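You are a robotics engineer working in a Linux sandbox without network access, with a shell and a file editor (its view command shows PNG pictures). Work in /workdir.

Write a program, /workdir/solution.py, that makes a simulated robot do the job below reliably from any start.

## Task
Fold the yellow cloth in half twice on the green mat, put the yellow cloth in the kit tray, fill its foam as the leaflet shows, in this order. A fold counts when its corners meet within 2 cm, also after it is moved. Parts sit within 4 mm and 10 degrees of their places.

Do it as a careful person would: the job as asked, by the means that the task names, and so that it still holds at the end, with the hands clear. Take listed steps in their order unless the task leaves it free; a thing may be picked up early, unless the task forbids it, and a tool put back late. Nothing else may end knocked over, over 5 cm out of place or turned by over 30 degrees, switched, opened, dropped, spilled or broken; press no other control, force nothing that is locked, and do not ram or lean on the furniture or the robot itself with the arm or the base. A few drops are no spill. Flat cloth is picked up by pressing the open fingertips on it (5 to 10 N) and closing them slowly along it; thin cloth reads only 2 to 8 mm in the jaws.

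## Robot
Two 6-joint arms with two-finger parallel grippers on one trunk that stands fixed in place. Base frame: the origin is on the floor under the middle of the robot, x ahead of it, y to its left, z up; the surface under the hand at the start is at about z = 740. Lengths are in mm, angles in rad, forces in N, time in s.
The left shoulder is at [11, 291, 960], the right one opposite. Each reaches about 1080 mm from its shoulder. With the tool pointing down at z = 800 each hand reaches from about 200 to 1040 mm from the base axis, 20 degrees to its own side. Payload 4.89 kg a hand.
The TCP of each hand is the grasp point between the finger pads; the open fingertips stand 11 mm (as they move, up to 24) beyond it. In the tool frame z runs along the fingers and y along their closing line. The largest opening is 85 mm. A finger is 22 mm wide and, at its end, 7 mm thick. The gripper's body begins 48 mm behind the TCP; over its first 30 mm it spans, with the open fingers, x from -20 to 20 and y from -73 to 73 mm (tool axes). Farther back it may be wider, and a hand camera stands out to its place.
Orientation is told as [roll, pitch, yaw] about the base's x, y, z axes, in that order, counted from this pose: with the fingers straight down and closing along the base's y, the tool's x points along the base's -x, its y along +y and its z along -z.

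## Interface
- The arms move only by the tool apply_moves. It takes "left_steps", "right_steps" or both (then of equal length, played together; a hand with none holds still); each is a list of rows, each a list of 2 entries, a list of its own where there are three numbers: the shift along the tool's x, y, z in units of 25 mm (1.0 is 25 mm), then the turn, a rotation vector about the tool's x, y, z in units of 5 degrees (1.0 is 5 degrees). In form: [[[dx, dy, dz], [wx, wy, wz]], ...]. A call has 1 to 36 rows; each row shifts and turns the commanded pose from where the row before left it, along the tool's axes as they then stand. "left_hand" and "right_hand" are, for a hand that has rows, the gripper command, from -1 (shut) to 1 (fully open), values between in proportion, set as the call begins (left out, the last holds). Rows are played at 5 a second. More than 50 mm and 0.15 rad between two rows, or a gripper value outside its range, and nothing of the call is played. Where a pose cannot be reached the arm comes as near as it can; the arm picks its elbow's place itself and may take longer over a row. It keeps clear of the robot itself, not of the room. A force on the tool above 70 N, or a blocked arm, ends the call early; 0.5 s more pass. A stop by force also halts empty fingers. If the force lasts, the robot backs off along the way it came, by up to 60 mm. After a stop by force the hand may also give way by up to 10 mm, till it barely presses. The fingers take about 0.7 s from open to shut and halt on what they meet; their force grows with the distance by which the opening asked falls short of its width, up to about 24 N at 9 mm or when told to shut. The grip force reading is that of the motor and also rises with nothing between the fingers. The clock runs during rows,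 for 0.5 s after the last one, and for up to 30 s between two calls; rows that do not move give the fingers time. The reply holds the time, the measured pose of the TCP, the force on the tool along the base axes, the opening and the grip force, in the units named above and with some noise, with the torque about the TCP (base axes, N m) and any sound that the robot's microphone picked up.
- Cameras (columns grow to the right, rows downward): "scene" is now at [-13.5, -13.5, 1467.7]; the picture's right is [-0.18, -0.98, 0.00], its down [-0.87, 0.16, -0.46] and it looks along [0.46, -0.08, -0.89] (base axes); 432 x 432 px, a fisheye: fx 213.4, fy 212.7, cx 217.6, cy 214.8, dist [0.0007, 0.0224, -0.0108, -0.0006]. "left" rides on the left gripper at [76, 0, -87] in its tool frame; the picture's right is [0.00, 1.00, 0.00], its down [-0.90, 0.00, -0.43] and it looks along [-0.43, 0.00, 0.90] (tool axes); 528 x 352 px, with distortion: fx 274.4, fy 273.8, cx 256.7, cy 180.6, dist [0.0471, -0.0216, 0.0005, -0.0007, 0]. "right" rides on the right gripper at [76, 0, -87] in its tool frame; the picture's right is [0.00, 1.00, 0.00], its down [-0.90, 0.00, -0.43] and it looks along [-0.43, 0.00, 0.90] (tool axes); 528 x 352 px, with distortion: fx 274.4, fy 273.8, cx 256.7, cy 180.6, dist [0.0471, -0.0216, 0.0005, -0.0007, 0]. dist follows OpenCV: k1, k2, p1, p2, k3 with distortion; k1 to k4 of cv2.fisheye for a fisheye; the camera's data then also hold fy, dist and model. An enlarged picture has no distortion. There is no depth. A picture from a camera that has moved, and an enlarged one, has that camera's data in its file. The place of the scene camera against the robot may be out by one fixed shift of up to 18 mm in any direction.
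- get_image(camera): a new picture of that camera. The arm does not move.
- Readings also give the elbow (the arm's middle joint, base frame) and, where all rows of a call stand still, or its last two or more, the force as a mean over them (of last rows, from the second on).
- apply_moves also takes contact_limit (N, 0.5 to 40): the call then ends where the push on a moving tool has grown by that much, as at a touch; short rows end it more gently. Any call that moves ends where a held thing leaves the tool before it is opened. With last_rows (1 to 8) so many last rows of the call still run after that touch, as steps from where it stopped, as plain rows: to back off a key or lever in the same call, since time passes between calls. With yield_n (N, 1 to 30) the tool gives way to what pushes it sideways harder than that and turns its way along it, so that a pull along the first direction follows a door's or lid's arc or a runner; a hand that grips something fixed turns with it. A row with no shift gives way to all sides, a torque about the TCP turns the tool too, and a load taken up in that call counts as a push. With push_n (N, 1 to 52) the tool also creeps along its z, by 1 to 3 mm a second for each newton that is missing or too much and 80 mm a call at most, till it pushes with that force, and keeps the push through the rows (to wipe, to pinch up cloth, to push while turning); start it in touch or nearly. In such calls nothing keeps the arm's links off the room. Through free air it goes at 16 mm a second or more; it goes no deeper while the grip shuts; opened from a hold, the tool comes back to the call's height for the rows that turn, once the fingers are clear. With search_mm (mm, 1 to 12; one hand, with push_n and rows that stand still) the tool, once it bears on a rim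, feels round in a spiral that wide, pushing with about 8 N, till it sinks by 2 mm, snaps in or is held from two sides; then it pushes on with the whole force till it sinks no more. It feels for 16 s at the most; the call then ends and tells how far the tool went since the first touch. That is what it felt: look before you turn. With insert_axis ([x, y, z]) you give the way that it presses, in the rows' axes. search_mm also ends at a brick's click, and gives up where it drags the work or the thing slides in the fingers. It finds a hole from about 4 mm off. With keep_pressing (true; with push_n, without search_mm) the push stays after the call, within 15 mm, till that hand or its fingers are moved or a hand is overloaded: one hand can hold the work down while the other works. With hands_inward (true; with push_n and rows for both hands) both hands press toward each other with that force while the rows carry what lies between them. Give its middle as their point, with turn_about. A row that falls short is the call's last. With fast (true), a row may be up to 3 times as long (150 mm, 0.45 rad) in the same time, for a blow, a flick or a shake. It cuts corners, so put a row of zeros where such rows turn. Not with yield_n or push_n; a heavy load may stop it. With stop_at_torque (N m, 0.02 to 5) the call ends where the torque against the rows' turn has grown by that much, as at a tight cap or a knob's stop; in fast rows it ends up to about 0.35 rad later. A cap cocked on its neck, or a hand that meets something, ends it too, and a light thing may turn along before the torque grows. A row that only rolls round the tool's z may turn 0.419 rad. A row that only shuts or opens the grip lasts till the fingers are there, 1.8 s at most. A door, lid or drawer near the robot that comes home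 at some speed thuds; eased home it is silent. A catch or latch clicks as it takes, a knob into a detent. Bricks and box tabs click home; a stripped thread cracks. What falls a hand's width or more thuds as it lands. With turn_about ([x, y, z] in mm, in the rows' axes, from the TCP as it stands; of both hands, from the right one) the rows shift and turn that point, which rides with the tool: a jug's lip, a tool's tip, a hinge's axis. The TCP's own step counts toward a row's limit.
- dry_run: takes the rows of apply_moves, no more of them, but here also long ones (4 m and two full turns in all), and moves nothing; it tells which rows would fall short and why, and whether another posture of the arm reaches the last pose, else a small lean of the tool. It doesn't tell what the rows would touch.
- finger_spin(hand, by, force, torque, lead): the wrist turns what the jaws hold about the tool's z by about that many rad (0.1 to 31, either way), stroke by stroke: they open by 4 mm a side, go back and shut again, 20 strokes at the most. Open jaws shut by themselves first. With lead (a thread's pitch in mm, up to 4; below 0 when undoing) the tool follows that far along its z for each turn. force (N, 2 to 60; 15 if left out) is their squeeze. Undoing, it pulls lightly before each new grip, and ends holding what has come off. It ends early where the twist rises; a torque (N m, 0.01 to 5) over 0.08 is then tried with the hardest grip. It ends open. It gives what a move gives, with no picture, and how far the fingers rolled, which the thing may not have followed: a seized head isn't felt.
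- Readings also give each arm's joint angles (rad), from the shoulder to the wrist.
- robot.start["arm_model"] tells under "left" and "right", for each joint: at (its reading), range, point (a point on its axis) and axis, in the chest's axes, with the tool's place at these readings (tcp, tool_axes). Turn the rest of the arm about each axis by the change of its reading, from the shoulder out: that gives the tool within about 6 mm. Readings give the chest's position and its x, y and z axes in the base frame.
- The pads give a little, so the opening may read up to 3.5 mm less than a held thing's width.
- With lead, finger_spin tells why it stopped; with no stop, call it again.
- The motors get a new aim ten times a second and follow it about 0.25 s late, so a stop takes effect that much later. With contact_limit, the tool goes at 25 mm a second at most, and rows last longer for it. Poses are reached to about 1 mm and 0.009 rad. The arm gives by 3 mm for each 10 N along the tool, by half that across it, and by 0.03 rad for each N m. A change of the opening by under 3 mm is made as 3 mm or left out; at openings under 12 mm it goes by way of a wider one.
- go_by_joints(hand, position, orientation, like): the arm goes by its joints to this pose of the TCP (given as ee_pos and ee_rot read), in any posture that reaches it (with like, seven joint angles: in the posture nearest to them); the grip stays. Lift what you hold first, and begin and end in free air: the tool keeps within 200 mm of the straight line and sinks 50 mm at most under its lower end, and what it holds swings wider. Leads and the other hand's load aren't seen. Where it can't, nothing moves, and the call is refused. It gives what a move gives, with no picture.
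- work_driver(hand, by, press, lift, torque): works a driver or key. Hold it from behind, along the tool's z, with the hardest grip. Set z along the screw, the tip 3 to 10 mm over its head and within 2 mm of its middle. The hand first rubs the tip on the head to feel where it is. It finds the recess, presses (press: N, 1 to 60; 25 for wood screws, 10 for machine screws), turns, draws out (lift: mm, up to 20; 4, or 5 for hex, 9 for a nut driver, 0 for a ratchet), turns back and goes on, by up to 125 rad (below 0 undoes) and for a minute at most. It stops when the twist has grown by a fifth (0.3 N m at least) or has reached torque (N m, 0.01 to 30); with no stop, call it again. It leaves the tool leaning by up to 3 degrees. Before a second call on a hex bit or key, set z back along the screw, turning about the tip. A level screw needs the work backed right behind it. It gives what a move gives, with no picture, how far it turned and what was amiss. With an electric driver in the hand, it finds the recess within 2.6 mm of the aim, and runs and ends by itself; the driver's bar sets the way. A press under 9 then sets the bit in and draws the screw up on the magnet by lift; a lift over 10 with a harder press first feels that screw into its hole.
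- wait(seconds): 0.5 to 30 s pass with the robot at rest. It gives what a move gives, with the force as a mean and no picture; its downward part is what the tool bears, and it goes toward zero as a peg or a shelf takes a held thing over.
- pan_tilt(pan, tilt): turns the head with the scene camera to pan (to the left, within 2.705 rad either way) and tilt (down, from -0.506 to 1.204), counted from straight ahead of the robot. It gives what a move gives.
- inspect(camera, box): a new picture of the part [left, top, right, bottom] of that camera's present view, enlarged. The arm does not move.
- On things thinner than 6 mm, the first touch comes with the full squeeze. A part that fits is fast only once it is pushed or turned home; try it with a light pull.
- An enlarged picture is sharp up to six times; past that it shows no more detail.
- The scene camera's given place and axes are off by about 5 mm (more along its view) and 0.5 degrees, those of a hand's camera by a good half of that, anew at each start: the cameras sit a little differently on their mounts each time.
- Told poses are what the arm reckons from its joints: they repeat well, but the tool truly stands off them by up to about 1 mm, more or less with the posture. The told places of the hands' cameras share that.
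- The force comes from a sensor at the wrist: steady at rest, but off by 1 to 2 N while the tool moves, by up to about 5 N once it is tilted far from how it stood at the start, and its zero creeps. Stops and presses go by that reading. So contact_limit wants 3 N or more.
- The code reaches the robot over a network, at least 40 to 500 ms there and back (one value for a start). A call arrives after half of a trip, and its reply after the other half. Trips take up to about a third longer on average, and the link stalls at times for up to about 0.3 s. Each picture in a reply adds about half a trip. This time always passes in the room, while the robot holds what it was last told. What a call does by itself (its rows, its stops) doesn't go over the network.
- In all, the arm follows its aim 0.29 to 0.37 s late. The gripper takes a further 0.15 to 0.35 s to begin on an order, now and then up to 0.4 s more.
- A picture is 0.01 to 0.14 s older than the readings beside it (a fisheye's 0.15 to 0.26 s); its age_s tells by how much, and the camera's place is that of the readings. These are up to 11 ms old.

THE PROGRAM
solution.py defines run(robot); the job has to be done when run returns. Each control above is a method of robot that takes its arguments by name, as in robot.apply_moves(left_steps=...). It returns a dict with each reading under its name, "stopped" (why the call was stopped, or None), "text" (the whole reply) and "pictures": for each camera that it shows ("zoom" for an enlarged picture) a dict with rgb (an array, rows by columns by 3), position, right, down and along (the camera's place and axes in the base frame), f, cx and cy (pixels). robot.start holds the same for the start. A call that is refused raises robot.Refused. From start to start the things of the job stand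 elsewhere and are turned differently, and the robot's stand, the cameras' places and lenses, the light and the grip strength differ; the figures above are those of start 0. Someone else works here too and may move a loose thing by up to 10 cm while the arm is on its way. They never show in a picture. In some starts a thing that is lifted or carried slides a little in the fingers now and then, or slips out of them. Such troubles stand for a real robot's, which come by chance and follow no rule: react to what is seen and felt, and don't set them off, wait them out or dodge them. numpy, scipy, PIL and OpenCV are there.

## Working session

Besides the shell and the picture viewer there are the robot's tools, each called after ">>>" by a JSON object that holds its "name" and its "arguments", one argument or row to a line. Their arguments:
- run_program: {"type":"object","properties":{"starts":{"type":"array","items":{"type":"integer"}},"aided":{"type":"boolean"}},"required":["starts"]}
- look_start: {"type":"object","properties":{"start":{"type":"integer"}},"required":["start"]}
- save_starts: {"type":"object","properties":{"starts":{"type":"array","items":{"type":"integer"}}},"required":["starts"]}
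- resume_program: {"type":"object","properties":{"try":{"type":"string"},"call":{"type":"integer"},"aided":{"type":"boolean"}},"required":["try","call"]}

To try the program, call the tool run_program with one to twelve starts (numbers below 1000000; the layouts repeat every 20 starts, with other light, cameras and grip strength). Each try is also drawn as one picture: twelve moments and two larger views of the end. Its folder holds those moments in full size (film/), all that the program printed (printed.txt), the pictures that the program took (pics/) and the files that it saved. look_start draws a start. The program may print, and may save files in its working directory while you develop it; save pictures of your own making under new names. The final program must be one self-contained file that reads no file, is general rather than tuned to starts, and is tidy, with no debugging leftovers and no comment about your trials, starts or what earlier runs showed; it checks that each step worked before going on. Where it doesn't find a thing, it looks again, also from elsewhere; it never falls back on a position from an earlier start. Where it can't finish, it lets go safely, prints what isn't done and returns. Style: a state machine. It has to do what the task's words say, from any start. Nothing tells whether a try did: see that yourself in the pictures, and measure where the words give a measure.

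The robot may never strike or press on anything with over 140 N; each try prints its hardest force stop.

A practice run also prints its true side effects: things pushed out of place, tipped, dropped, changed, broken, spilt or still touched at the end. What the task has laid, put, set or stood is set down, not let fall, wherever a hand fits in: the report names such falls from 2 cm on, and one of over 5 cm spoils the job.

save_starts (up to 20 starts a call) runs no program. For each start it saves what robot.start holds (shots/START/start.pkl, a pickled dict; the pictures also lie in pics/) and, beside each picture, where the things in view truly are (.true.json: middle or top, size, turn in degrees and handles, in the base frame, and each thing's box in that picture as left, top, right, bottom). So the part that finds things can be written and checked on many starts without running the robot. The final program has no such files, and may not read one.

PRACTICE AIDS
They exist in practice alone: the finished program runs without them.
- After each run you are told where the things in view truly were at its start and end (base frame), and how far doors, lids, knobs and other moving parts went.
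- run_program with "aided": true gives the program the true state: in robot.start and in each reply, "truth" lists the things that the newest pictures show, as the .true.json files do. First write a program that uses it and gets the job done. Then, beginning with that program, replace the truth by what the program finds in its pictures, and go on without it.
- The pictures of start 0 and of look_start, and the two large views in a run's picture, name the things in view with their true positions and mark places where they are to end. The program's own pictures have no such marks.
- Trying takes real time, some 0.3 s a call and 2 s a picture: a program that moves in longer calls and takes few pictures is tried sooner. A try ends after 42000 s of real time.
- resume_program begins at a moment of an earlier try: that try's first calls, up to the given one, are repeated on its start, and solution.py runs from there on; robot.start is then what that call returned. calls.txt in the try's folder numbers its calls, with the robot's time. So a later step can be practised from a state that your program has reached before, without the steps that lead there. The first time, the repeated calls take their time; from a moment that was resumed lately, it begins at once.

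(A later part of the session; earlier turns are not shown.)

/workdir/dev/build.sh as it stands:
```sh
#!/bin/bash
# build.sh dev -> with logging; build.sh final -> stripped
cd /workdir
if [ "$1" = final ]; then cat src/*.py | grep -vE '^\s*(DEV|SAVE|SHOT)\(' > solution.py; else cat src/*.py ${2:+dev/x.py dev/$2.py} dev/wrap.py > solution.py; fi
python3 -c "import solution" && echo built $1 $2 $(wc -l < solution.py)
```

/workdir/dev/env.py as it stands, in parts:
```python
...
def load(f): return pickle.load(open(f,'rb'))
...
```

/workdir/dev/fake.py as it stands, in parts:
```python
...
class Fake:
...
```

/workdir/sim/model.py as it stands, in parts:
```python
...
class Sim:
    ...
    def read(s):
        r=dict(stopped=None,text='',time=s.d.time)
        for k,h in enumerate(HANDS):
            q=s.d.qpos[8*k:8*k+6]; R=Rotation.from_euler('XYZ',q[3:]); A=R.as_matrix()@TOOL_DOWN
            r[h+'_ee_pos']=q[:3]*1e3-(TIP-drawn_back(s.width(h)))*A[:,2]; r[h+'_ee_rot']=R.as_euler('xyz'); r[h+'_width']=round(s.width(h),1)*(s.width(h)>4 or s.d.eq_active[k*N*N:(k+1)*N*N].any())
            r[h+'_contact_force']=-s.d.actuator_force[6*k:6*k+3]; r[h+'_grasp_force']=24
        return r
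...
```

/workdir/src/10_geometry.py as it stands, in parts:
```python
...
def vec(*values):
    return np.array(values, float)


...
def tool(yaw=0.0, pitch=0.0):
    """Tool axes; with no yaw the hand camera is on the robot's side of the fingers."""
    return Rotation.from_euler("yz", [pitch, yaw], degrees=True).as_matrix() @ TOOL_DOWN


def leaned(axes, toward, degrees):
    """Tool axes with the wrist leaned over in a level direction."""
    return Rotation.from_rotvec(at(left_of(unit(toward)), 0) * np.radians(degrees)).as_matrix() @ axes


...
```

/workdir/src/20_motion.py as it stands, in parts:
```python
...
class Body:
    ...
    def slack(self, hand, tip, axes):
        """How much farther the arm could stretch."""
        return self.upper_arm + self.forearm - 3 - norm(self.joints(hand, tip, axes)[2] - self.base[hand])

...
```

```bash
cd /workdir && cat src/30_eyes.py src/45_shapes.py
```

```text
# ----------------------------------------------------------------- cameras

def project(picture, points):
    """Pixels of base-frame points."""
    ray = np.asarray(points, float) - picture["position"]
    depth = ray @ picture["along"]
    ahead = depth > 1
    depth = np.where(ahead, depth, 1.0)
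    x, y = ray @ picture["right"] / depth, ray @ picture["down"] / depth
    if picture.get("model") == "fisheye":
        radius = np.hypot(x, y) + 1e-9
        angle = np.arctan(radius)
        gain = angle * np.polyval([*picture["dist"][::-1], 1.0], angle ** 2) / radius
        x, y = x * gain, y * gain
    elif "dist" in picture:
        k1, k2, p1, p2, k3 = picture["dist"]
        r2 = np.minimum(x * x + y * y, 2.0)
        gain = np.polyval([k3, k2, k1, 1.0], r2)
        x, y = (x * gain + 2 * p1 * x * y + p2 * (r2 + 2 * x * x),
                y * gain + p1 * (r2 + 2 * y * y) + 2 * p2 * x * y)
    column = np.where(ahead, picture["cx"] + picture["f"] * x, -1e4)
    return np.stack([column, picture["cy"] + picture.get("fy", picture["f"]) * y], -1)


def sample(picture, points):
    """The colours that a picture shows at a grid of base-frame points, and which of them it shows at all."""
    pixels = project(picture, points).astype(np.float32)
    height, width = picture["rgb"].shape[:2]
    seen = ((pixels >= 0) & (pixels <= (width - 1, height - 1))).all(-1)
    if "fingers" in picture:
        aside, below = picture["fingers"] * picture["f"]
        seen &= (np.abs(pixels[..., 0] - picture["cx"]) < aside) | (pixels[..., 1] - picture["cy"] < below)
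    return cv2.remap(picture["rgb"].astype(np.float32), pixels, None, cv2.INTER_LINEAR), seen


class Plan:
    """A picture redrawn to scale on a level plane: rows run along x, columns along y."""

    def __init__(self, picture, centre, half, z, step=1.0):
        self.step = step
        self.origin = np.asarray(centre[:2], float) - half
        line = np.arange(int(2 * half / step) + 1) * step
        grid = np.broadcast_arrays(self.origin[0] + line[:, None], self.origin[1] + line[None, :], z)
        self.rgb, self.seen = sample(picture, np.stack(grid, -1))

    def points(self, cells):
        """Base-frame x, y of (column, row) cells."""
        return self.origin + np.asarray(cells, float).reshape(-1, 2)[:, ::-1] * self.step

    def outlines(self, mask, least_area):
        """Outlines of a mask's patches, the largest first."""
        contours, _ = cv2.findContours(mask.astype(np.uint8), cv2.RETR_EXTERNAL, cv2.CHAIN_APPROX_NONE)
        outlines = sorted(map(self.points, contours), key=area, reverse=True)
        return [outline for outline in outlines if area(outline) > least_area]


def channels(rgb, blur=1.0):
    return cv2.split(cv2.GaussianBlur(rgb.astype(np.float32), (0, 0), blur) + 1)


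def slopes(image):
    return [cv2.Sobel(image, cv2.CV_32F, order, 1 - order, scale=0.125) for order in (1, 0)]


def disc(diameter):
    return cv2.getStructuringElement(cv2.MORPH_ELLIPSE, (diameter, diameter))


def yellow(rgb):
    r, g, b = channels(rgb)
    return (r > 0.85 * g) & (r < 1.55 * g) & (b < 0.66 * g) & (g > 25)


def mat_green(rgb):
    r, g, b = channels(rgb, 2.0)
    return (g > 1.3 * r) & (g > 1.05 * b) & (g > 25)


def tray_dark(rgb):
    r, g, b = channels(rgb, 2.0)
    dark = (g < 0.6 * np.percentile(g, 90)) & (g > 2) & (np.maximum(g, b) < 1.45 * r)
    return cv2.morphologyEx(np.uint8(dark & ~mat_green(rgb)), cv2.MORPH_OPEN, disc(75))


class Eyes:
    """Pictures, those of the hand cameras corrected for how each sits on its mount."""

    CAMERA = vec(76, 0, -87 - TIP)      # from the fingertips, in the tool's axes
    SIGHT = unit(vec(-0.26, 0, 0.97))   # the middle of what it sees past the fingers
    FINGERS = vec(0.33, 0.15)           # open, they hide what is farther aside and down, in focal lengths

    def __init__(self, robot, arms):
        self.robot, self.arms = robot, arms
        self.mount = {hand: np.zeros(6) for hand in HANDS}

    @staticmethod
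    def view_axes(picture):
        return np.stack([picture[key] for key in ("right", "down", "along")], 1)

    def corrected(self, picture, mount):
        axes = self.view_axes(picture)
        right, down, along = (axes @ Rotation.from_rotvec(mount[3:], degrees=True).as_matrix()).T
        return dict(picture, position=picture["position"] + axes @ mount[:3], right=right, down=down, along=along)

    def picture(self, hand):
        return self.corrected(self.robot.get_image(camera=hand)["pictures"][hand], self.mount[hand])

    def aim(self, hand, point, distance, yaw=0.0, slant=0.0):
        """Aim a camera at a point from as near that slant as the hand gets, with the other hand away."""
        for lean, toward in product(range(0, 50, 5), ((self.arms.body.base[hand] - point)[:2], heading(90))):
            axes = leaned(tool(yaw, 15 - slant), toward, lean)
            tip = point - axes @ (self.CAMERA + distance * self.SIGHT)
            tip[2] = max(tip[2], HOVER)
            if self.arms.can_stand(hand, tip, axes):
                break
        self.arms.travel({**self.arms.PARK, hand: (tip, axes)}, FULL_OPEN)
        self.arms.rest([hand], 1)

    def look(self, hand, point, distance, yaw=0.0, slant=0.0):
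        self.aim(hand, point, distance, yaw, slant)
        return dict(self.picture(hand), fingers=self.FINGERS)

    def close_up(self, hand, point):
        """An enlarged picture round a point."""
        middle, half = project(self.picture(hand), point), vec(63, 42)
        reply = self.robot.inspect(camera=hand, box=np.concatenate([middle - half, middle + half]).astype(int).tolist())
        return self.corrected(reply["pictures"]["zoom"], self.mount[hand])

    def survey(self, colour, least_area, near=(700, 0)):
        """The middle of the nearest patch of a colour on the table, found with the head camera."""
        self.arms.travel(self.arms.PARK)
        for pan, tilt in ((0.0, 0.9), (0.5, 0.8), (-0.5, 0.8)):
            self.robot.pan_tilt(pan=pan, tilt=tilt)
            plan = Plan(self.robot.get_image(camera="scene")["pictures"]["scene"], vec(700, 0), 520, MAT, 2.0)
            middles = [centroid(cv2.convexHull(np.float32(outline))) for outline in plan.outlines(colour(plan.rgb), least_area)]
            if middles:
                return min(middles, key=lambda middle: norm(middle - near))
        raise StepFailed(f"nothing {colour.__name__.replace('_', ' ')} is in sight")

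    def find_mat(self, place):
        for shift in (vec(0, 0), vec(-40, 40), vec(40, -40)):
            plan = Plan(self.look("left", at(place + shift, MAT), 430), place, 360, MAT, 2.0)
            patches = plan.outlines(mat_green(plan.rgb), 3000)
            if patches:
                mat, size = box(np.concatenate(patches))
                if size.min() > 1.2 * CLOTH:
                    return mat
        raise StepFailed("the mat's edges are not in sight")

    def calibrate(self, hand, spot):
        """Find the mount's error that makes the mat's lines agree in pictures from several sides."""
        self.mount[hand] = np.zeros(6)
        views = []
        for yaw, pitch, height in ((-120, 0, 110), (-60, 20, 210), (0, -10, 110), (60, 10, 130)):
            pose = at(spot, MAT + height), tool(SIDE[hand] * yaw, pitch)
            self.arms.travel({**self.arms.PARK, hand: pose}, 0, MAT + 110 if views else CLEAR)
            self.arms.rest([hand], 1)
            picture = self.picture(hand)
            plan = Plan(picture, spot, 220, MAT, 0.5)
            views.append((picture, plan.points(self.crossings(plan))))

        def on_mat(picture, points, mount):
            new = self.corrected(picture, mount)
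            rays = np.insert(points, 2, MAT, 1) - picture["position"]
            rays = rays @ self.view_axes(picture) @ self.view_axes(new).T
            return (new["position"] + rays * (MAT - new["position"][2]) / rays[:, 2:])[:, :2]

        pairs = [(i, j, np.argwhere(np.linalg.norm(views[i][1][:, None] - views[j][1], axis=2) < 22))
                 for i in range(len(views)) for j in range(i)]

        def misfit(mount):
            points = [on_mat(*view, mount) for view in views]
            errors = [points[i][match[:, 0]] - points[j][match[:, 1]] for i, j, match in pairs]
            return np.concatenate([np.concatenate(errors).ravel(), mount[:3] / 15, mount[3:] / 1.5])

        fit = least_squares(misfit, least_squares(misfit, np.zeros(6), loss="soft_l1").x, loss="cauchy", f_scale=0.3)
        DEV("calibrate", hand, fit.x.round(2).tolist(), len(fit.fun), np.sum(np.abs(fit.fun) < 0.5), np.median(np.abs(fit.fun)).round(3))
        if np.sum(np.abs(fit.fun) < 0.5) < 40:
            raise StepFailed(f"the {hand} camera sees too little of the mat")
        self.mount[hand] = fit.x

    @staticmethod
    def crossings(plan):
        """The cells where the mat's lines cross."""
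        grey = np.log(plan.rgb.sum(2) + 10)
        lines = cv2.GaussianBlur(grey, (0, 0), 3)
        xx, xy, yy = (cv2.Sobel(lines, cv2.CV_32F, 2 - order, order) for order in range(3))
        peak = -(xx + yy) / 2 - np.hypot((xx - yy) / 2, xy)
        on_mat = cv2.erode(mat_green(plan.rgb).astype(np.uint8), np.ones((31, 31)), borderValue=0) > 0
        tops = (peak == cv2.dilate(peak, np.ones((81, 81)))) & on_mat
        cells = []
        for row, column in np.argwhere(tops & (peak > 0.4 * np.max(peak[tops], initial=0))):
            near = lines[row - 1:row + 2, column - 1:column + 2]
            slope = vec(near[1, 2] - near[1, 0], near[2, 1] - near[0, 1]) / 2
            bend = vec(near[1, 2] + near[1, 0], near[2, 1] + near[0, 1]) - 2 * near[1, 1]
            cells.append(vec(column, row) - slope / bend)
        return cells


# ---------------------------------------------------------- rigid things

Place = namedtuple("Place", "centre axes")


def turned(*degrees):
    return Rotation.from_rotvec(degrees, degrees=True).as_matrix()


def prism(size, *levels):
    """The corners of an upright bar at some levels; equal sides make it round."""
    if size[0] == size[1]:
        section = [size[0] / 2 * heading(angle) for angle in range(0, 360, 15)]
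    else:
        section = [(x * size[0] / 2, y * size[1] / 2) for x, y in product((1, -1), repeat=2)]
    return np.array([at(point, z) for point in section for z in levels])


class Part(namedtuple("Part", "name size hue depth grip seat hole")):
    """size: thickness, width, height; hue, depth: of its colour against the table's;
    grip: how far down the fingertips take it; seat, hole: its hole's place in the tray, and size."""

    @property
    def is_round(self):
        return self.size[0] == self.size[1]

    @property
    def is_thin(self):
        return self.size[0] < 5

    @property
    def pieces(self):
        """Convex pieces whose outlines show in a picture, each with whether it has the part's colour."""
        top = self.size[2] / 2
        if not self.is_round:
            return [(prism(self.size, -top, top), True)]
        cap, shoulder = 0.8 * vec(*self.size), 0.53 * top
        return [(prism(self.size, -top, shoulder), True), (prism(cap, shoulder, top), False)]

    def balls(self, place):
        thickness, width, height = self.size
        spots = product(np.linspace(-1, 1, int(width / max(thickness, 10))) * (width - thickness) / 2,
                        np.linspace(-1, 1, 9) * (height / 2 - thickness / 4))
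        return np.array([[*(place.centre + place.axes @ vec(0, y, z)), thickness / 2] for y, z in spots])


# In the leaflet's order.
PARTS = (Part("blue spray bottle", (32, 32, 98), 141, 0.35, 42, (122.4, 62.6), (35, 35)),
         Part("red primer bottle", (22, 22, 68), 0, 0.20, 30, (122.4, 0.5), (25, 25)),
         Part("green wax tube", (27, 27, 80), -133, 0.22, 36, (122.4, -60.0), (31, 31)),
         Part("pocket squeegee", (2, 58, 90), -56, 0.70, 26, (72.0, 49.3), (7, 63)),
         Part("felt block", (18, 50, 60), -75, 0.08, 18, (72.4, -48.5), (23, 55)))


def chroma(rgb):
    r, g, b = np.log(np.array(channels(rgb)) + 8)
    return np.stack([r - g, b - g], -1)


class View:
    """A picture made ready for fitting shapes to it."""

    def __init__(self, picture, white):
        self.picture = picture
        self.chroma = chroma(picture["rgb"]) - np.float32(white)
        grey = cv2.GaussianBlur(np.log(picture["rgb"].mean(2, np.float32) + 20), (0, 0), 0.8)
        dx, dy = slopes(np.dstack([grey, 1.5 * self.chroma]))
        edges = np.dstack([(dx * dx - dy * dy).sum(2), (2 * dx * dy).sum(2)])   # by doubled angle
        strength = np.sqrt(np.linalg.norm(edges, axis=2, keepdims=True)) + 1e-6
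        self.edges = edges / strength / (strength + 0.03)

    def tint(self, part):
        """How much each pixel has a part's colour, from 0 to 1."""
        along, across = (self.chroma @ np.float32(heading(part.hue + turn)) for turn in (0, 90))
        depth = np.interp(along / part.depth, (0.3, 1, 3, 5), (0, 1, 1, 0))
        return np.float32(depth * np.clip(2 - np.abs(across) / (0.015 + 0.17 * np.abs(along)), 0, 1))

    def blobs(self, part, points):
        """How much more the part's colour shows at some points than round them, and which of them are in sight."""
        tint = self.tint(part)
        size = self.picture["f"] * part.size[1] / norm(points.mean((0, 1)) - self.picture["position"])
        inner, outer = (cv2.GaussianBlur(tint, (0, 0), size * share) for share in (0.2, 0.7))
        values, seen = sample(dict(self.picture, rgb=inner - outer), points)
        return np.sqrt(np.maximum(values, 0)) * seen, seen

    def field(self, part, blur):
        tint = self.tint(part) if part else np.zeros_like(self.edges[..., 0])
        return cv2.GaussianBlur(np.dstack([self.edges, *slopes(tint)]), (0, 0), blur)

    def support(self, field, pieces, centres, axes):
        """How well the picture bears out the pieces' outlines at each of some nearly equal places."""
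        points, weights = [], []
        for corners, coloured in pieces:
            pixels = project(self.picture, centres[0] + corners @ axes[0].T)
            hull = cv2.convexHull(np.float32(pixels), returnPoints=False).ravel()
            for a, b in zip(hull, np.roll(hull, -1)):
                length, (x, y) = norm(pixels[b] - pixels[a]), left_of(unit(pixels[b] - pixels[a]))
                count = int(length / 5) + 1
                points.append(np.linspace(corners[a], corners[b], 2 * count + 1)[1::2])
                weights += [length / count * vec(x * x - y * y, 2 * x * y, coloured * x, coloured * y, 1)] * count
        placed = centres[:, None] + np.concatenate(points) @ axes.transpose(0, 2, 1)
        values, seen = sample(dict(self.picture, rgb=field), placed)
        weights = np.array(weights)
        return ((values * weights[:, :4]).sum(2) * seen).sum(1) / weights[:, 4].sum()


def fit(views, pieces, guesses, part=None):
    """The (score, place) at which the pieces' outlines fit the views best.

    A guess is a place with how far it may be off: along the base's axes, and about its own.
    """
    random = np.random.default_rng(0)
    results = [(0.0, *guess) for guess in guesses]
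    for blur, shares, kept in ((2.5, (1, 0.6, 0.4), 4), (1.2, (0.3, 0.2, 0.12), 2), (0.6, (0.08, 0.05, 0.03), 1)):
        fields = [view.field(part, blur) for view in views]
        for share, index in product(shares, range(len(results))):
            _, place, doubt = results[index]
            steps = np.insert(random.uniform(-share, share, (250, 6)) * doubt, 0, 0, axis=0)
            centres, axes = place.centre + steps[:, :3], place.axes @ turned(*steps[:, 3:])
            scores = np.mean([view.support(field, pieces, centres, axes) for view, field in zip(views, fields)], 0)
            results[index] = scores.max(), Place(centres[scores.argmax()], axes[scores.argmax()]), doubt
        results = sorted(results, key=lambda result: -result[0])[:kept]
    return results[0][:2]


def likely_spots(views, part, centre, half, count):
    """The points round a centre at which the views agree most on the part's colour."""
    line = np.arange(-half, half, 4.0)
    grid = np.stack(np.meshgrid(centre[0] + line, centre[1] + line, TABLE + np.arange(2, 80, 7), indexing="ij"), -1)
    values, seen = np.sum([view.blobs(part, grid.reshape(len(line), -1, 3)) for view in views], 0)
    volume = ((values / np.maximum(seen, 2.5)) ** 2).reshape(grid.shape[:3])
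    plan = volume.max(2) + volume.mean(2)
    spots = []
    for _ in range(count):
        cell = np.unravel_index(plan.argmax(), plan.shape)
        spots.append(grid[cell][volume[cell].argmax()])
        plan[np.linalg.norm(grid[..., 0, :2] - spots[-1][:2], axis=2) < 35] = 0
    return spots


def guesses_near(part, spot):
    """Guesses for a part near a spot: standing on the table, or any way it may have fallen."""
    _, width, height = part.size
    yaws = [0] if part.is_round else range(-90, 90, 30)
    in_holder = part.is_thin
    on_table = at(spot, TABLE + 4 * in_holder + height / 2)
    spin = 0 if part.is_round else 15
    for yaw in yaws:
        yield Place(on_table, turned(0, 0, yaw)), (14, 14, 0, 0, 4 * in_holder, spin)
        if not in_holder:
            yield Place(on_table + 20 * UP, turned(0, 0, yaw)), (12, 12, 10, 6, 6, spin)
    if spot[2] < FOAM + width:
        for yaw in range(0, 360 if part.is_round else 180, 30):
            axes = turned(0, 0, yaw) @ turned(0, 90, 0)
            for along in (0.3 * height, -0.1 * height) if part.is_round else (0,):
                yield Place(spot + along * axes[:, 2], axes), (10, 10, 8, 15, 12, spin)
```

```bash
cd /workdir && cat src/50_kit.py; cat dev/wrap.py; cat dev/r.sh; sed -i 's/c=Cloth(a,None,Frame((mx,my),0)); e=Eyes(r,a);/e=Eyes(r,a); c=Cloth(a,e,Frame((mx,my),0));/' dev/t_cloth.py; cat dev/env.py dev/fake.py
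```

```text
# --------------------------------------------------------------------- kit

Grasp = namedtuple("Grasp", "tip axes width")


class Kit:
    """The tray, and filling its foam."""

    HAND = "right"
    BAY = -50.0         # the middle of the cloth's bay, from the tray's
    FOAM_BLOCK = 97.0
    DETOUR = 200.0      # the awkwardness of moving a part twice

    def __init__(self, arms, eyes):
        self.arms, self.eyes = arms, eyes
        self.tray = None
        self.white = None       # the table's colour in the hand's pictures
        self.places = {}        # where each part was last seen
        self.seated = []

    @property
    def bay(self):
        return self.tray.moved(self.BAY)

    def look(self, point, distance, yaw=0.0, slant=0.0):
        return View(self.eyes.look(self.HAND, point, distance, yaw, slant), self.white)

    def find_tray(self, near):
        """Find the tray roughly by its dark bay, and the wall beyond it."""
        bay = self.eyes.survey(tray_dark, 20000, near.origin)
        plan = Plan(self.eyes.look(self.HAND, at(bay - (0, 90), TABLE), 430), bay, 500, TABLE, 2.0)
        strip = np.median(chroma(plan.rgb)[200:300], 0)
        self.white = np.median(strip[90:180], 0)
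        self.arms.body.wall = plan.origin[1] + plan.step * max(np.flatnonzero(
            np.linalg.norm(strip[:130] - self.white, axis=1) > 0.12), default=0) - 10
        outlines = plan.outlines(tray_dark(plan.rgb) & plan.seen, 20000)
        if not outlines:
            raise StepFailed("the tray is not in sight")
        frame = box(min(outlines, key=lambda outline: norm(centroid(outline) - bay)), near.yaw)[0]
        self.tray = frame.moved(-self.BAY)
        DEV("rough tray", bay, self.tray.origin, self.tray.yaw, self.arms.body.wall)

    def measure_tray(self):
        """Fit the outlines of the foam and its holes; tells the view."""
        pieces = [(prism(part.hole, 0) + at(part.seat, 0), False) for part in PARTS if part not in self.seated]
        pieces += [(prism((101, 196), 0) + (self.FOAM_BLOCK, 0, 0), False), (prism((300, 200), 0), False)]
        for distance, shifts, turns in ((250, (-8, 8), (0,)), (400, range(-96, 97, 16), (-10, 0, 10)), (250, (-8, 8), (0,))):
            view = self.look(at(self.tray.point(80, 0), FOAM), distance, 0, 25)
            guesses = [(Place(at(self.tray.point(x, y), FOAM), turned(0, 0, self.tray.yaw + turn)), (8, 8, 0, 0, 0, 4))
                       for x, y, turn in product(shifts, shifts, turns)]
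            score, place = fit([view], pieces, guesses)
            DEV("tray", round(score, 2), place.centre, bearing(place.axes[:, 0]))
            if score > 0.3:
                self.tray = Frame(place.centre[:2], bearing(place.axes[:, 0]))
                if len(turns) == 1:
                    return view
        raise StepFailed("the tray's foam is not in sight")

    def seat(self, part):
        return Place(at(self.tray.point(*part.seat), MAT + part.size[2] / 2), turned(0, 0, self.tray.yaw))

    def shows_seated(self, view, part):
        seat = self.seat(part)
        shoulder = seat.centre + seat.axes @ vec(-part.size[0] / 2, 0, 0.22 * part.size[2] if part.is_round else part.size[2] / 2 - 8)
        DEV("check", part.name, round(view.blobs(part, shoulder[None, None])[0].item(), 2), TRUTH(part))
        return view.blobs(part, shoulder[None, None])[0].item() > 0.25

    def lies(self, part):
        return self.places[part].axes[2, 2] < 0.7

    def survey(self, parts, shift):
        """Look over the table round the tray from four sides."""
        views = [self.look(at(self.tray.point(ahead, left + shift), TABLE), 420, yaw, 20)
                 for ahead, left, yaw in ((-170, -150, -70), (40, -190, -100), (40, -190, 100), (-170, -150, 70))]
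        for part in parts:
            spots = likely_spots(views, part, self.tray.point(-70, -130 + shift), 320, 3)
            score, self.places[part] = fit(views, part.pieces, [guess for spot in spots for guess in guesses_near(part, spot)], part)
            DEV("survey", part.name, round(score, 2), self.places[part].centre)

    def find(self, part):
        """Look closely at a part where it was last seen, and search for it if it is not there."""
        for shift in (None, 0, 130, 300):
            if shift is not None:
                self.survey([other for other in PARTS if other == part or not (shift or other in self.seated)], shift)
            if part in self.places:
                aim = self.places[part].centre
                views = [self.look(aim, 240, yaw, 28) for yaw in (-85, 0, 85)]
                spots = likely_spots(views, part, aim, 110, 2)
                score, place = fit(views, part.pieces, [guess for spot in spots for guess in guesses_near(part, spot)], part)
                DEV("find", part.name, round(score, 2), place.centre, place.axes[:, 2].round(2).tolist(), TRUTH(part))
                if score > (0.6 if part.is_thin else 0.41):
                    self.places[part] = place
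                    return
        raise StepFailed(f"the {part.name} is not in sight")

    def awkwardness(self, part, grasp, play):
        """How much the hand leans, and crowds the table, the tray, the other parts and the leaflet behind the tray."""
        tip, axes, width = grasp
        if axes[2, 2] > -0.55 or not self.arms.can_stand(self.HAND, tip - 50 * axes[:, 2], axes):
            return np.inf
        fingers = [[*(tip + axes @ vec(0, side * ((width + play) / 2 + out), -back)), radius]
                   for side in (1, -1) for out, back, radius in ((2, 8, 9), (3, 28, 11), (17, 52, 15))]
        balls = np.concatenate([fingers, self.arms.body.balls(self.HAND, tip, axes)])
        (ahead, left), (z, radius) = self.tray.local(balls[:, :2]).T, balls[:, 2:].T
        outside = np.maximum(np.abs(ahead) - 150, np.abs(left) - 100)
        in_bay = 95 - np.maximum(np.abs(ahead - self.BAY), np.abs(left))
        from_tray = np.hypot(np.maximum(np.maximum(outside, in_bay), 0), np.maximum(z - FOAM, 0))
        from_leaflet = 0.84 * (165 - ahead) + 0.54 * (z - TABLE)
        rooms = [(gaps - radius).min() for gaps in (z - TABLE + 10, from_tray + 10, from_leaflet)]
        rooms += [room(balls, other.balls(place)) for other, place in self.places.items() if other != part]
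        numbers = self.arms.body.numbers(self.HAND, tip, axes)
        lean = norm(numbers[4:])
        return lean + lean ** 2 / 100 + abs(numbers[3]) / 50 + width / 10 + sum(max(0, 20 - gap) ** 2 / 8 for gap in rooms)

    def plan(self, part):
        """The best (awkwardness, grasp of a part where it is, same grasp with the part in its hole)."""
        centre, axes = self.places[part]
        seat, spot = self.seat(part), (part.size[2] / 2 - part.grip) * UP
        turns = range(0, 360, 15 if part.is_round else 90)
        ends_up = [axes] if part.is_round else [axes, axes @ turned(180, 0, 0)]
        plans = []
        for pitch, width in product(range(-55, 56, 5), set(part.size[:1 if part.is_thin and not self.lies(part) else 2])):
            holds = [tool(turn, pitch) for turn in turns if part.size[turn % 180 == 0] == width]
            picks = [Grasp(centre + end_up @ spot, end_up @ hold, width) for end_up in ends_up for hold in holds]
            picks = [pick for pick in picks if abs(pick.axes[2, 1]) < (0.13 if part.is_round else 0.5)]
            puts = [Grasp(seat.centre + spot, seat.axes @ hold, width) for hold in holds]
            if picks:
                costs = [self.awkwardness(part, pick, 16) for pick in picks], [self.awkwardness(part, put, 8) for put in puts]
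                plans.append((sum(map(min, costs)), picks[np.argmin(costs[0])], puts[np.argmin(costs[1])]))
        return min(plans, key=lambda plan: plan[0], default=(np.inf, None, None))

    def plan_aside(self, part):
        """The same for laying a fallen part on the mat, with its top toward the robot."""
        centre, axes = self.places[part]
        yaw, width = bearing(axes[:, 2]), part.size[int(abs(axes[2, 1]) < 0.7)]
        place = at(self.tray.point(50, 240), MAT + sum(part.size[:2]) / 2 - width / 2)
        plans = []
        for turn, pitch in product((0, 180), range(-40, 41, 5)):
            pick, put = Grasp(centre - width / 8 * UP, tool(yaw + turn, pitch), width), Grasp(place - width / 8 * UP, tool(200 + turn, pitch), width)
            plans.append((self.awkwardness(part, pick, 16) + self.awkwardness(part, put, 16) + self.DETOUR, pick, put))
        return min(plans, key=lambda plan: plan[0])

    def feel_toward(self, tip):
        """Move the fingertips toward a point, till they touch."""
        self.arms.follow([{self.HAND: (tip, self.arms.axes(self.HAND))}], speed=25, contact_limit=4)

    def take(self, part, grasp):
        tip, axes, width = grasp
        hand, lies = self.HAND, self.lies(part)
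        self.arms.travel({hand: (tip - (part.grip + 15) * axes[:, 2], axes)}, width + (9 if lies else 16), HOVER)
        self.feel_toward(tip - (part.size[0] if lies else 0) * axes[:, 2] / 2 + (10 if lies else 0) * UP)
        if lies:
            self.feel_toward(tip)
        if norm(self.arms.tip(hand) - tip) > 10:
            raise StepFailed(f"something is in the way to the {part.name}")
        self.arms.rest([hand], 1, 0)
        DEV("took", self.arms.width(hand), self.arms.tip(hand) - tip, self.arms.force(hand), TRUTH(part))
        self.check_hold(part, width)

    def check_hold(self, part, width):
        if abs(self.arms.width(self.HAND) - width) > min(4, width / 2):
            raise HoldLost(f"the {part.name} is not in the fingers")

    def way(self, part, pick, put):
        """A path over the other parts from a grasp to above another one, which keeps from over the cloth."""
        height = HOVER + part.size[2] - part.grip
        ahead, left = self.tray.local(pick.tip[:2])
        side = max(left, 150) if left > 100 else min(left, -150)
        corners = [self.tray.point(x, side) for x in (ahead, 50)] if ahead < 50 else []
        points = [at(point, height) for point in (pick.tip, *corners, put.tip, put.tip)]
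        for turn_after in range(len(points) - 1):
            poses = [(point, put.axes if index > turn_after else pick.axes) for index, point in enumerate(points)]
            path = [{self.HAND: pose} for pose in (*poses, (put.tip + 50 * UP, put.axes))]
            if self.arms.can_follow(path, {**self.arms.PARK, self.HAND: pick[:2]}):
                return path
        raise StepFailed(f"the arm has no room to carry the {part.name}")

    def carry(self, part, pick, put):
        path = self.way(part, pick, put)
        self.arms.shift([self.HAND], 30 * UP, speed=60)
        self.arms.follow(path)
        self.check_hold(part, pick.width)

    def insert(self, tip):
        """Lower the held part into its hole, feeling round if it comes down on the rim; tells whether it went in."""
        hand = self.HAND
        across = self.arms.axes(hand)[:, 1]
        for x, y in ((0, 0), (2.5, 0), (-2.5, 0), (0, 2), (0, -2), (5, 0), (-5, 0), (7.5, 0), (-7.5, 0)):
            goal = tip + x * np.cross(across, UP) + y * across
            if x or y:
                self.arms.follow([{hand: (at(point, self.arms.tip(hand)[2] + 5), self.arms.axes(hand))}
                                  for point in (self.arms.tip(hand), goal)], speed=30)
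            self.feel_toward(goal - 3 * UP)
            DEV("down", x, y, self.arms.tip(hand) - tip)
            if self.arms.tip(hand)[2] - tip[2] < FOAM - MAT - 9:
                return True
        return False

    def let_go(self):
        hand = self.HAND
        self.arms.rest([hand], 1, np.clip(self.arms.width(hand) + 9, 13, FULL_OPEN))
        tip, axes = self.arms.tip(hand) - 50 * self.arms.axes(hand)[:, 2], self.arms.axes(hand)
        self.arms.follow([{hand: (point, axes)} for point in (tip, at(tip, max(tip[2], HOVER)))], speed=120)

    def move(self, part, pick, put):
        """Take a part from one grasp to another; one that does not go down there is put back."""
        DEV("move", [self.arms.body.numbers(self.HAND, *g[:2]).round() for g in (pick, put)], pick.width)
        self.way(part, pick, put)
        try:
            self.take(part, pick)
            short = self.arms.tip(self.HAND) - pick.tip
            pick, put = pick._replace(tip=pick.tip + short), put._replace(tip=put.tip + put.axes @ pick.axes.T @ short)
            self.carry(part, pick, put)
            if not self.insert(put.tip):
                self.carry(part, put, pick)
                self.feel_toward(pick.tip)
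        finally:
            self.let_go()

    def put_in(self, part):
        self.measure_tray()
        self.find(part)
        if self.lies(part) and self.plan_aside(part)[0] < self.plan(part)[0]:
            _, pick, put = self.plan_aside(part)
            self.move(part, pick, put)
            self.places[part] = self.places[part]._replace(centre=put.tip)
            self.find(part)
        awkwardness, pick, put = self.plan(part)
        if awkwardness == np.inf:
            raise StepFailed(f"the hand cannot get at the {part.name}")
        self.move(part, pick, put)
        if not self.shows_seated(self.measure_tray(), part):
            raise StepFailed(f"the {part.name} is not in its hole")
        self.places[part] = self.seat(part)
        self.seated.append(part)




# ---- dev wrapper
import sys as _sys, os as _os, time as _time, pickle as _pickle, traceback as _tb
np.set_printoptions(precision=1,suppress=True,linewidth=200,legacy='1.25')
_LOG=None; _RES=None; SPY=None
def LOG(*a):
    print(*a,file=_LOG,flush=True)
def DEV(*a):
    a=[round(float(v),1) if isinstance(v,float) and abs(v)>1 else v for v in a]
    if SPY is None: return print(*a)
    print(SPY.n,*a,file=_RES,flush=True); LOG('##',*a)
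def TRUE():
    C=SPY.corners()
    return f"{C.astype(int).tolist()} top {SPY.truth['yellow cloth']['top_z']:.0f} sp {max(norm(p-q) for p in C for q in C):.0f}".replace(', ',',') if len(C) else ''
class Spy:
    def __init__(s,r):
        s._r=r; s.start=dict(r.start); s.Refused=r.Refused; s.n=0; s.t0=_time.time(); s.truth={}; s._t(r.start); s.hist=[]; s.time=0
        if 'arm_model' not in s.start or 'left_ee_pos' not in s.start:
            s.start=dict(s.wait(seconds=0.5)); s.start['arm_model']=_pickle.load(open('/workdir/shots/0/start.pkl','rb'))['arm_model']
    def _t(s,r):
        for t in r.get('truth') or []: s.truth[t['name']+('_top' if 'top' in t else '')]=t
    def corners(s):
        return np.array(s.truth['yellow cloth']['own_corners']) if 'yellow cloth' in s.truth else np.zeros((0,3))
    def __getattr__(s,name):
        def call(**kw):
            st=[f.name for f in _tb.extract_stack()[:-1] if f.name not in('play','follow','go','shift','rest','run','_run','<module>','call','_run_code','_run_module_as_main','main')][-3:]
            r=getattr(s._r,name)(**kw); s.n+=1; s._t(r); s.time=r.get('time',s.time)
            o={k:(len(v) if k.endswith('steps') else (round(v,2) if isinstance(v,float) else v)) for k,v in kw.items()}
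            line=f"{s.n} t={s.time} r={_time.time()-s.t0:.0f} {'>'.join(st)} {name if name!='apply_moves' else ''} {str(o).replace(chr(39),'')}"
            for h in HANDS:
                if h+'_steps' in kw and h+'_ee_pos' in r:
                    line+=f"\n     {h[0]} {r[h+'_ee_pos']} {np.degrees(r[h+'_ee_rot'])} F{r[h+'_contact_force']} w{r[h+'_width']} g{r[h+'_grasp_force']}"
            if r.get('stopped'): line+='\n     STOP '+r['stopped'][:160]
            for l in r['text'].split('\n'):
                if 'sound' in l or 'heard' in l or 'reach' in l or 'search' in l or name=='dry_run': line+='\n     '+l
            if name=='apply_moves' and r.get('truth') and len(s.corners()): line+="\n     C "+TRUE()
            LOG(line)
            for p in r.get('pictures',{}).values():
                _pickle.dump(dict(pic=p,truth=dict(s.truth),reading=s.hist[-1] if s.hist else None,where=st),open(f'p{s.n:03d}.pkl','wb'))
            if 'left_ee_pos' in r: s.hist=[{k:v for k,v in r.items() if k!='pictures'}]
            return r
        return call
def SAVE(plan,name,marks=()):
    if SPY is None: return
    o=np.clip(plan.rgb,0,255).astype(np.uint8).copy()
    for ms,col in((SPY.corners(),(255,0,0)),(marks,(0,0,255))):
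        for q in ms: cv2.circle(o,tuple(int(round(v)) for v in ((np.array(q[:2])-plan.origin)/plan.step)[::-1]),5,col,2)
    cv2.imwrite(f'o{SPY.n:03d}_{name}.png',o[::-1,::-1,::-1])
SHOTS=[]
def SHOT(name):
    for h in SHOTS:
        r=SPY.inspect(camera=h,box=[137,160,377,310]); cv2.imwrite(f'o{SPY.n:03d}_{name}.png',r['pictures']['zoom']['rgb'][::-1,::-1,::-1])
_run=run
def run(robot):
    global _LOG,_RES,SPY
    _LOG=open('log.txt','w'); _RES=open('res.txt','w'); SPY=Spy(robot); LOG(_os.getcwd())
    try: _run(SPY)
    except StepFailed as e: DEV('FAILED',e)
def TRUTH(p):
    t=SPY.truth.get(p.name); return f"T{t['centre']} {t['yaw']} {t['tilt']}".replace('.0','') if t else ''
#!/bin/bash
# compact res of runs matching the args
for g in "$@"; do for d in $(ls -d runs/${g}* | sort -V); do echo "== ${d#runs/}"; grep -v "${X:-pressed}" $d/res.txt | sed -e "s/'left': //; s/'right': //; s/\],\[/ /g; s/,7\([4-9][0-9]\)/,\1/g; s/ top 7/ t/; s/array//g" | tr -d "[]{}()" | tr -s ' ' | cut -c1-130; done; done
import glob,pickle,sys,os
for f in sorted(glob.glob('/workdir/src/*.py')): exec(compile(open(f).read(),f,'exec'))
np.set_printoptions(precision=2,suppress=True,linewidth=200)
def DEV(*a): print(*a)
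def SAVE(*a,**k): pass
def TRUE(): return ''
def load(f): return pickle.load(open(f,'rb'))
def corr(pic,m): return Eyes.corrected(Eyes,pic,m)
def show(ims,cols=3,name='m'):
    ims=[np.clip(i,0,255).astype(np.uint8) for i in ims]; ims=[np.dstack([i]*3) if i.ndim==2 else i for i in ims]
    h=max(i.shape[0] for i in ims); w=max(i.shape[1] for i in ims); rows=-(-len(ims)//cols)
    W=np.zeros((rows*h,cols*w,3),np.uint8)
    for k,i in enumerate(ims): W[k//cols*h:k//cols*h+i.shape[0],k%cols*w:k%cols*w+i.shape[1]]=i
    cv2.imwrite(f'/workdir/view/{name}.png',W[...,::-1])
def TRUTH(p): return ''
def SHOT(*a): pass
# kinematic stand-in for offline checks
class Fake:
    class Refused(Exception): pass
    def __init__(s,n=0):
        s.start=load(f'/workdir/shots/{n}/start.pkl'); s.r={k:v for k,v in s.start.items()}; s.r['stopped']=None; s.r['text']=''; s.body=Body(s.start); s.worst=1e9
    def apply_moves(s,**kw):
        r=dict(s.r); P={h:(np.array(r[h+'_ee_pos'],float),Rotation.from_euler('xyz',r[h+'_ee_rot']).as_matrix()@TOOL_DOWN) for h in HANDS}
        n=max(len(kw.get(h+'_steps',[])) for h in HANDS); bad=set()
        for i in range(n):
            for h in HANDS:
                if h+'_steps' in kw:
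                    d,w=map(np.array,kw[h+'_steps'][i]); assert norm(d)*25<=50 and np.radians(norm(w)*5)<=0.15,(d,w)
                    p,A=P[h]; P[h]=(p+A@d*25,A@Rotation.from_rotvec(w*5,degrees=True).as_matrix())
                    if not s.body.reaches(h,P[h][0]+TIP*P[h][1][:,2],P[h][1],0): bad.add(h); where=P[h][0]
        if bad:
            import traceback; print('   REACH',bad,where,[f.name+':'+str(f.lineno) for f in traceback.extract_stack()[-5:-2]])
        for h in HANDS:
            r[h+'_ee_pos']=P[h][0]; r[h+'_ee_rot']=Rotation.from_matrix(P[h][1]@TOOL_DOWN).as_euler('xyz')
            if h+'_hand' in kw: r[h+'_width']=max(3,(kw[h+'_hand']+1)/2*85)
            z=(P[h][0]+TIP*P[h][1][:,2])[2]+drawn_back(r[h+'_width']); r[h+'_contact_force']=[0,0,max(0,MAT+2.5-z)*3.3]
        s.r=r; return r
```

```bash
cd /workdir && timeout 500 python3 dev/t_cloth.py; dev/build.sh dev; nproc
```

```text
675 80
  place [-90.  60.]
  place [-25.  60.]
                                                                                                                                                  ~~~~~~~^^
  File "/workdir/src/40_cloth.py", line 459, in fetch
    self.arms.travel({"left": (tip + 50 * UP, tool())}, 60)
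    ~~~~~~~~~~~~~~~~^^^^^^^^^^^^^^^^^^^^^^^^^^^^^^^^^^^^^^^
  File "/workdir/src/20_motion.py", line 208, in travel
    self.follow(path, opening=opening)
    ~~~~~~~~~~~^^^^^^^^^^^^^^^^^^^^^^^
  File "/workdir/src/20_motion.py", line 162, in follow
    raise StepFailed("the arms have no room")
StepFailed: the arms have no room

675 180
  place [-90.  45.]
  place [-25.  45.]
                                                                                                                                                  ~~~~~~~^^
  File "/workdir/src/40_cloth.py", line 459, in fetch
    self.arms.travel({"left": (tip + 50 * UP, tool())}, 60)
    ~~~~~~~~~~~~~~~~^^^^^^^^^^^^^^^^^^^^^^^^^^^^^^^^^^^^^^^
  File "/workdir/src/20_motion.py", line 208, in travel
    self.follow(path, opening=opening)
    ~~~~~~~~~~~^^^^^^^^^^^^^^^^^^^^^^^
  File "/workdir/src/20_motion.py", line 162, in follow
    raise StepFailed("the arms have no room")
StepFailed: the arms have no room

775 80
  place [-90.  60.]
  place [-25.  60.]
   REACH {'left'} [ 731.01 -237.95  800.72] ['draw_top:378', 'travel:208', 'follow:168']
   REACH {'left'} [ 731.01 -237.95  765.72] ['even_out:390', 'draw_top:379', 'follow:168']
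   REACH {'left'} [ 734.08 -230.33  768.58] ['draw_top:380', 'gape:305', 'nudge:185']
   REACH {'left'} [ 734.08 -230.33  803.58] ['even_out:390', 'draw_top:382', 'nudge:185']
   REACH {'left'} [ 720.78 -221.1   853.66] ['aim:116', 'travel:208', 'follow:168']
                                                                                                                                                  ~~~~~~~^^
  File "/workdir/src/40_cloth.py", line 459, in fetch
    self.arms.travel({"left": (tip + 50 * UP, tool())}, 60)
    ~~~~~~~~~~~~~~~~^^^^^^^^^^^^^^^^^^^^^^^^^^^^^^^^^^^^^^^
  File "/workdir/src/20_motion.py", line 208, in travel
    self.follow(path, opening=opening)
    ~~~~~~~~~~~^^^^^^^^^^^^^^^^^^^^^^^
  File "/workdir/src/20_motion.py", line 162, in follow
    raise StepFailed("the arms have no room")
StepFailed: the arms have no room

775 180
   REACH {'right'} [965.83 -39.   827.64] ['<module>:12', 'shake_out:259', 'follow:168']
   REACH {'right'} [944.   -45.11 873.51] ['aim:116', 'travel:208', 'follow:168']
  place [-90.  45.]
   REACH {'right'} [852.    51.   798.04] ['smooth:207', 'drag:198', 'nudge:185']
  place [-25.  45.]
built dev 1563
2
```

```bash
cd /workdir && python3 - <<'E'
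exec(open('/workdir/dev/env.py').read()); exec(open('/workdir/dev/fake.py').read())
import json
for n in (0,1,2,3):
    b=Fake(n).body
    print(b.base,b.upper_arm,b.forearm,b.offset,b.wrist,b.hand)
b=Fake(0).body
for p in ((852,51,774),(852,51,747),(977,-356,776),(945,-39,760)):
    print(p,b.slack('right',vec(*p),tool()),b.slack('right',vec(*p),leaned(tool(90),vec(-1,0),10)))
for n in range(20):
    t=json.load(open(glob.glob(f'shots/{n}/pics/*scene*.true.json')[0])) if glob.glob(f'shots/{n}/pics/*scene*.true.json') else json.load(open(glob.glob(f'shots/{n}/**/*scene*.true.json',recursive=True)[0]))
    t=t if isinstance(t,list) else t.get('things',t)
    print(n,[(x['name'][:9],[round(v) for v in (x.get('centre') or x.get('top'))[:2]],x.get('yaw')) for x in t if x['name'] in('green mat','kit tray','cutting mat')])
E
```

```text
{'left': array([ 60.1, 420. , 959.9]), 'right': array([  60.1, -420. ,  959.9])} 424.95022204208493 392.0698917285029 134.00745000000003 99.95849999999997 266.02801999999997
{'left': array([ 60. , 420.1, 960. ]), 'right': array([  60. , -419.9,  960. ])} 425.0044578056754 391.91853745389494 134.08643000000004 99.99007999999996 266.06029
{'left': array([ 60. , 419.9, 960.1]), 'right': array([  60. , -420.1,  960.1])} 424.94823833755333 392.0287872082865 133.92785 100.00045999999999 266.0413
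{'left': array([ 60. , 419.9, 960. ]), 'right': array([  60. , -420.1,  960. ])} 425.0017339131466 392.0182776351123 134.31234999999998 99.99110000000002 266.06554
(852, 51, 774) -1.5528888314195228 38.60628584511517
(852, 51, 747) 0.6558598884455478 40.23181467705615
(977, -356, 776) 0.5129433705103565 47.34855305850351
(945, -39, 760) -42.64823871566364 -0.08059725397697548
0 [('green mat', [775, 180], 90.0), ('kit tray', [680, -190], -90.0), ('kit tray', [730, -190], -90.0)]
1 [('green mat', [725, 180], 90.0), ('kit tray', [630, -190], -90.0), ('kit tray', [680, -190], -90.0)]
2 [('green mat', [725, 180], 90.0), ('kit tray', [630, -190], -90.0), ('kit tray', [680, -190], -90.0)]
3 [('green mat', [725, 180], 90.0), ('kit tray', [630, -190], -90.0), ('kit tray', [680, -190], -90.0)]
4 [('green mat', [675, 180], 90.0), ('kit tray', [580, -190], -90.0), ('kit tray', [630, -190], -90.0)]
5 [('green mat', [675, 180], 90.0), ('kit tray', [580, -190], -90.0), ('kit tray', [630, -190], -90.0)]
6 [('green mat', [775, 80], 90.0), ('kit tray', [680, -290], -90.0), ('kit tray', [730, -290], -90.0)]
7 [('green mat', [775, 130], 90.0), ('kit tray', [680, -240], -90.0), ('kit tray', [730, -240], -90.0)]
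8 [('green mat', [725, 130], 90.0), ('kit tray', [630, -240], -90.0)]
9 [('green mat', [675, 180], 90.0), ('kit tray', [580, -190], -90.0), ('kit tray', [630, -190], -90.0)]
10 [('green mat', [725, 130], 90.0), ('kit tray', [630, -240], -90.0), ('kit tray', [680, -240], -90.0)]
11 [('green mat', [725, 180], 90.0), ('kit tray', [630, -190], -90.0), ('kit tray', [680, -190], -90.0)]
12 [('green mat', [675, 180], 90.0), ('kit tray', [580, -190], -90.0), ('kit tray', [630, -190], -90.0)]
13 [('kit tray', [630, -190], -90.0), ('kit tray', [680, -190], -90.0)]
14 [('kit tray', [580, -290], -90.0), ('kit tray', [630, -290], -90.0)]
15 [('green mat', [725, 80], 90.0), ('kit tray', [630, -290], -90.0), ('kit tray', [680, -290], -90.0)]
16 [('green mat', [725, 180], 90.0), ('kit tray', [630, -190], -90.0), ('kit tray', [680, -190], -90.0)]
17 [('green mat', [675, 130], 90.0), ('kit tray', [580, -240], -90.0), ('kit tray', [630, -240], -90.0)]
18 [('green mat', [725, 130], 90.0), ('kit tray', [630, -240], -90.0), ('kit tray', [680, -240], -90.0)]
19 [('green mat', [725, 180], 90.0), ('kit tray', [630, -190], -90.0), ('kit tray', [680, -190], -90.0)]
```

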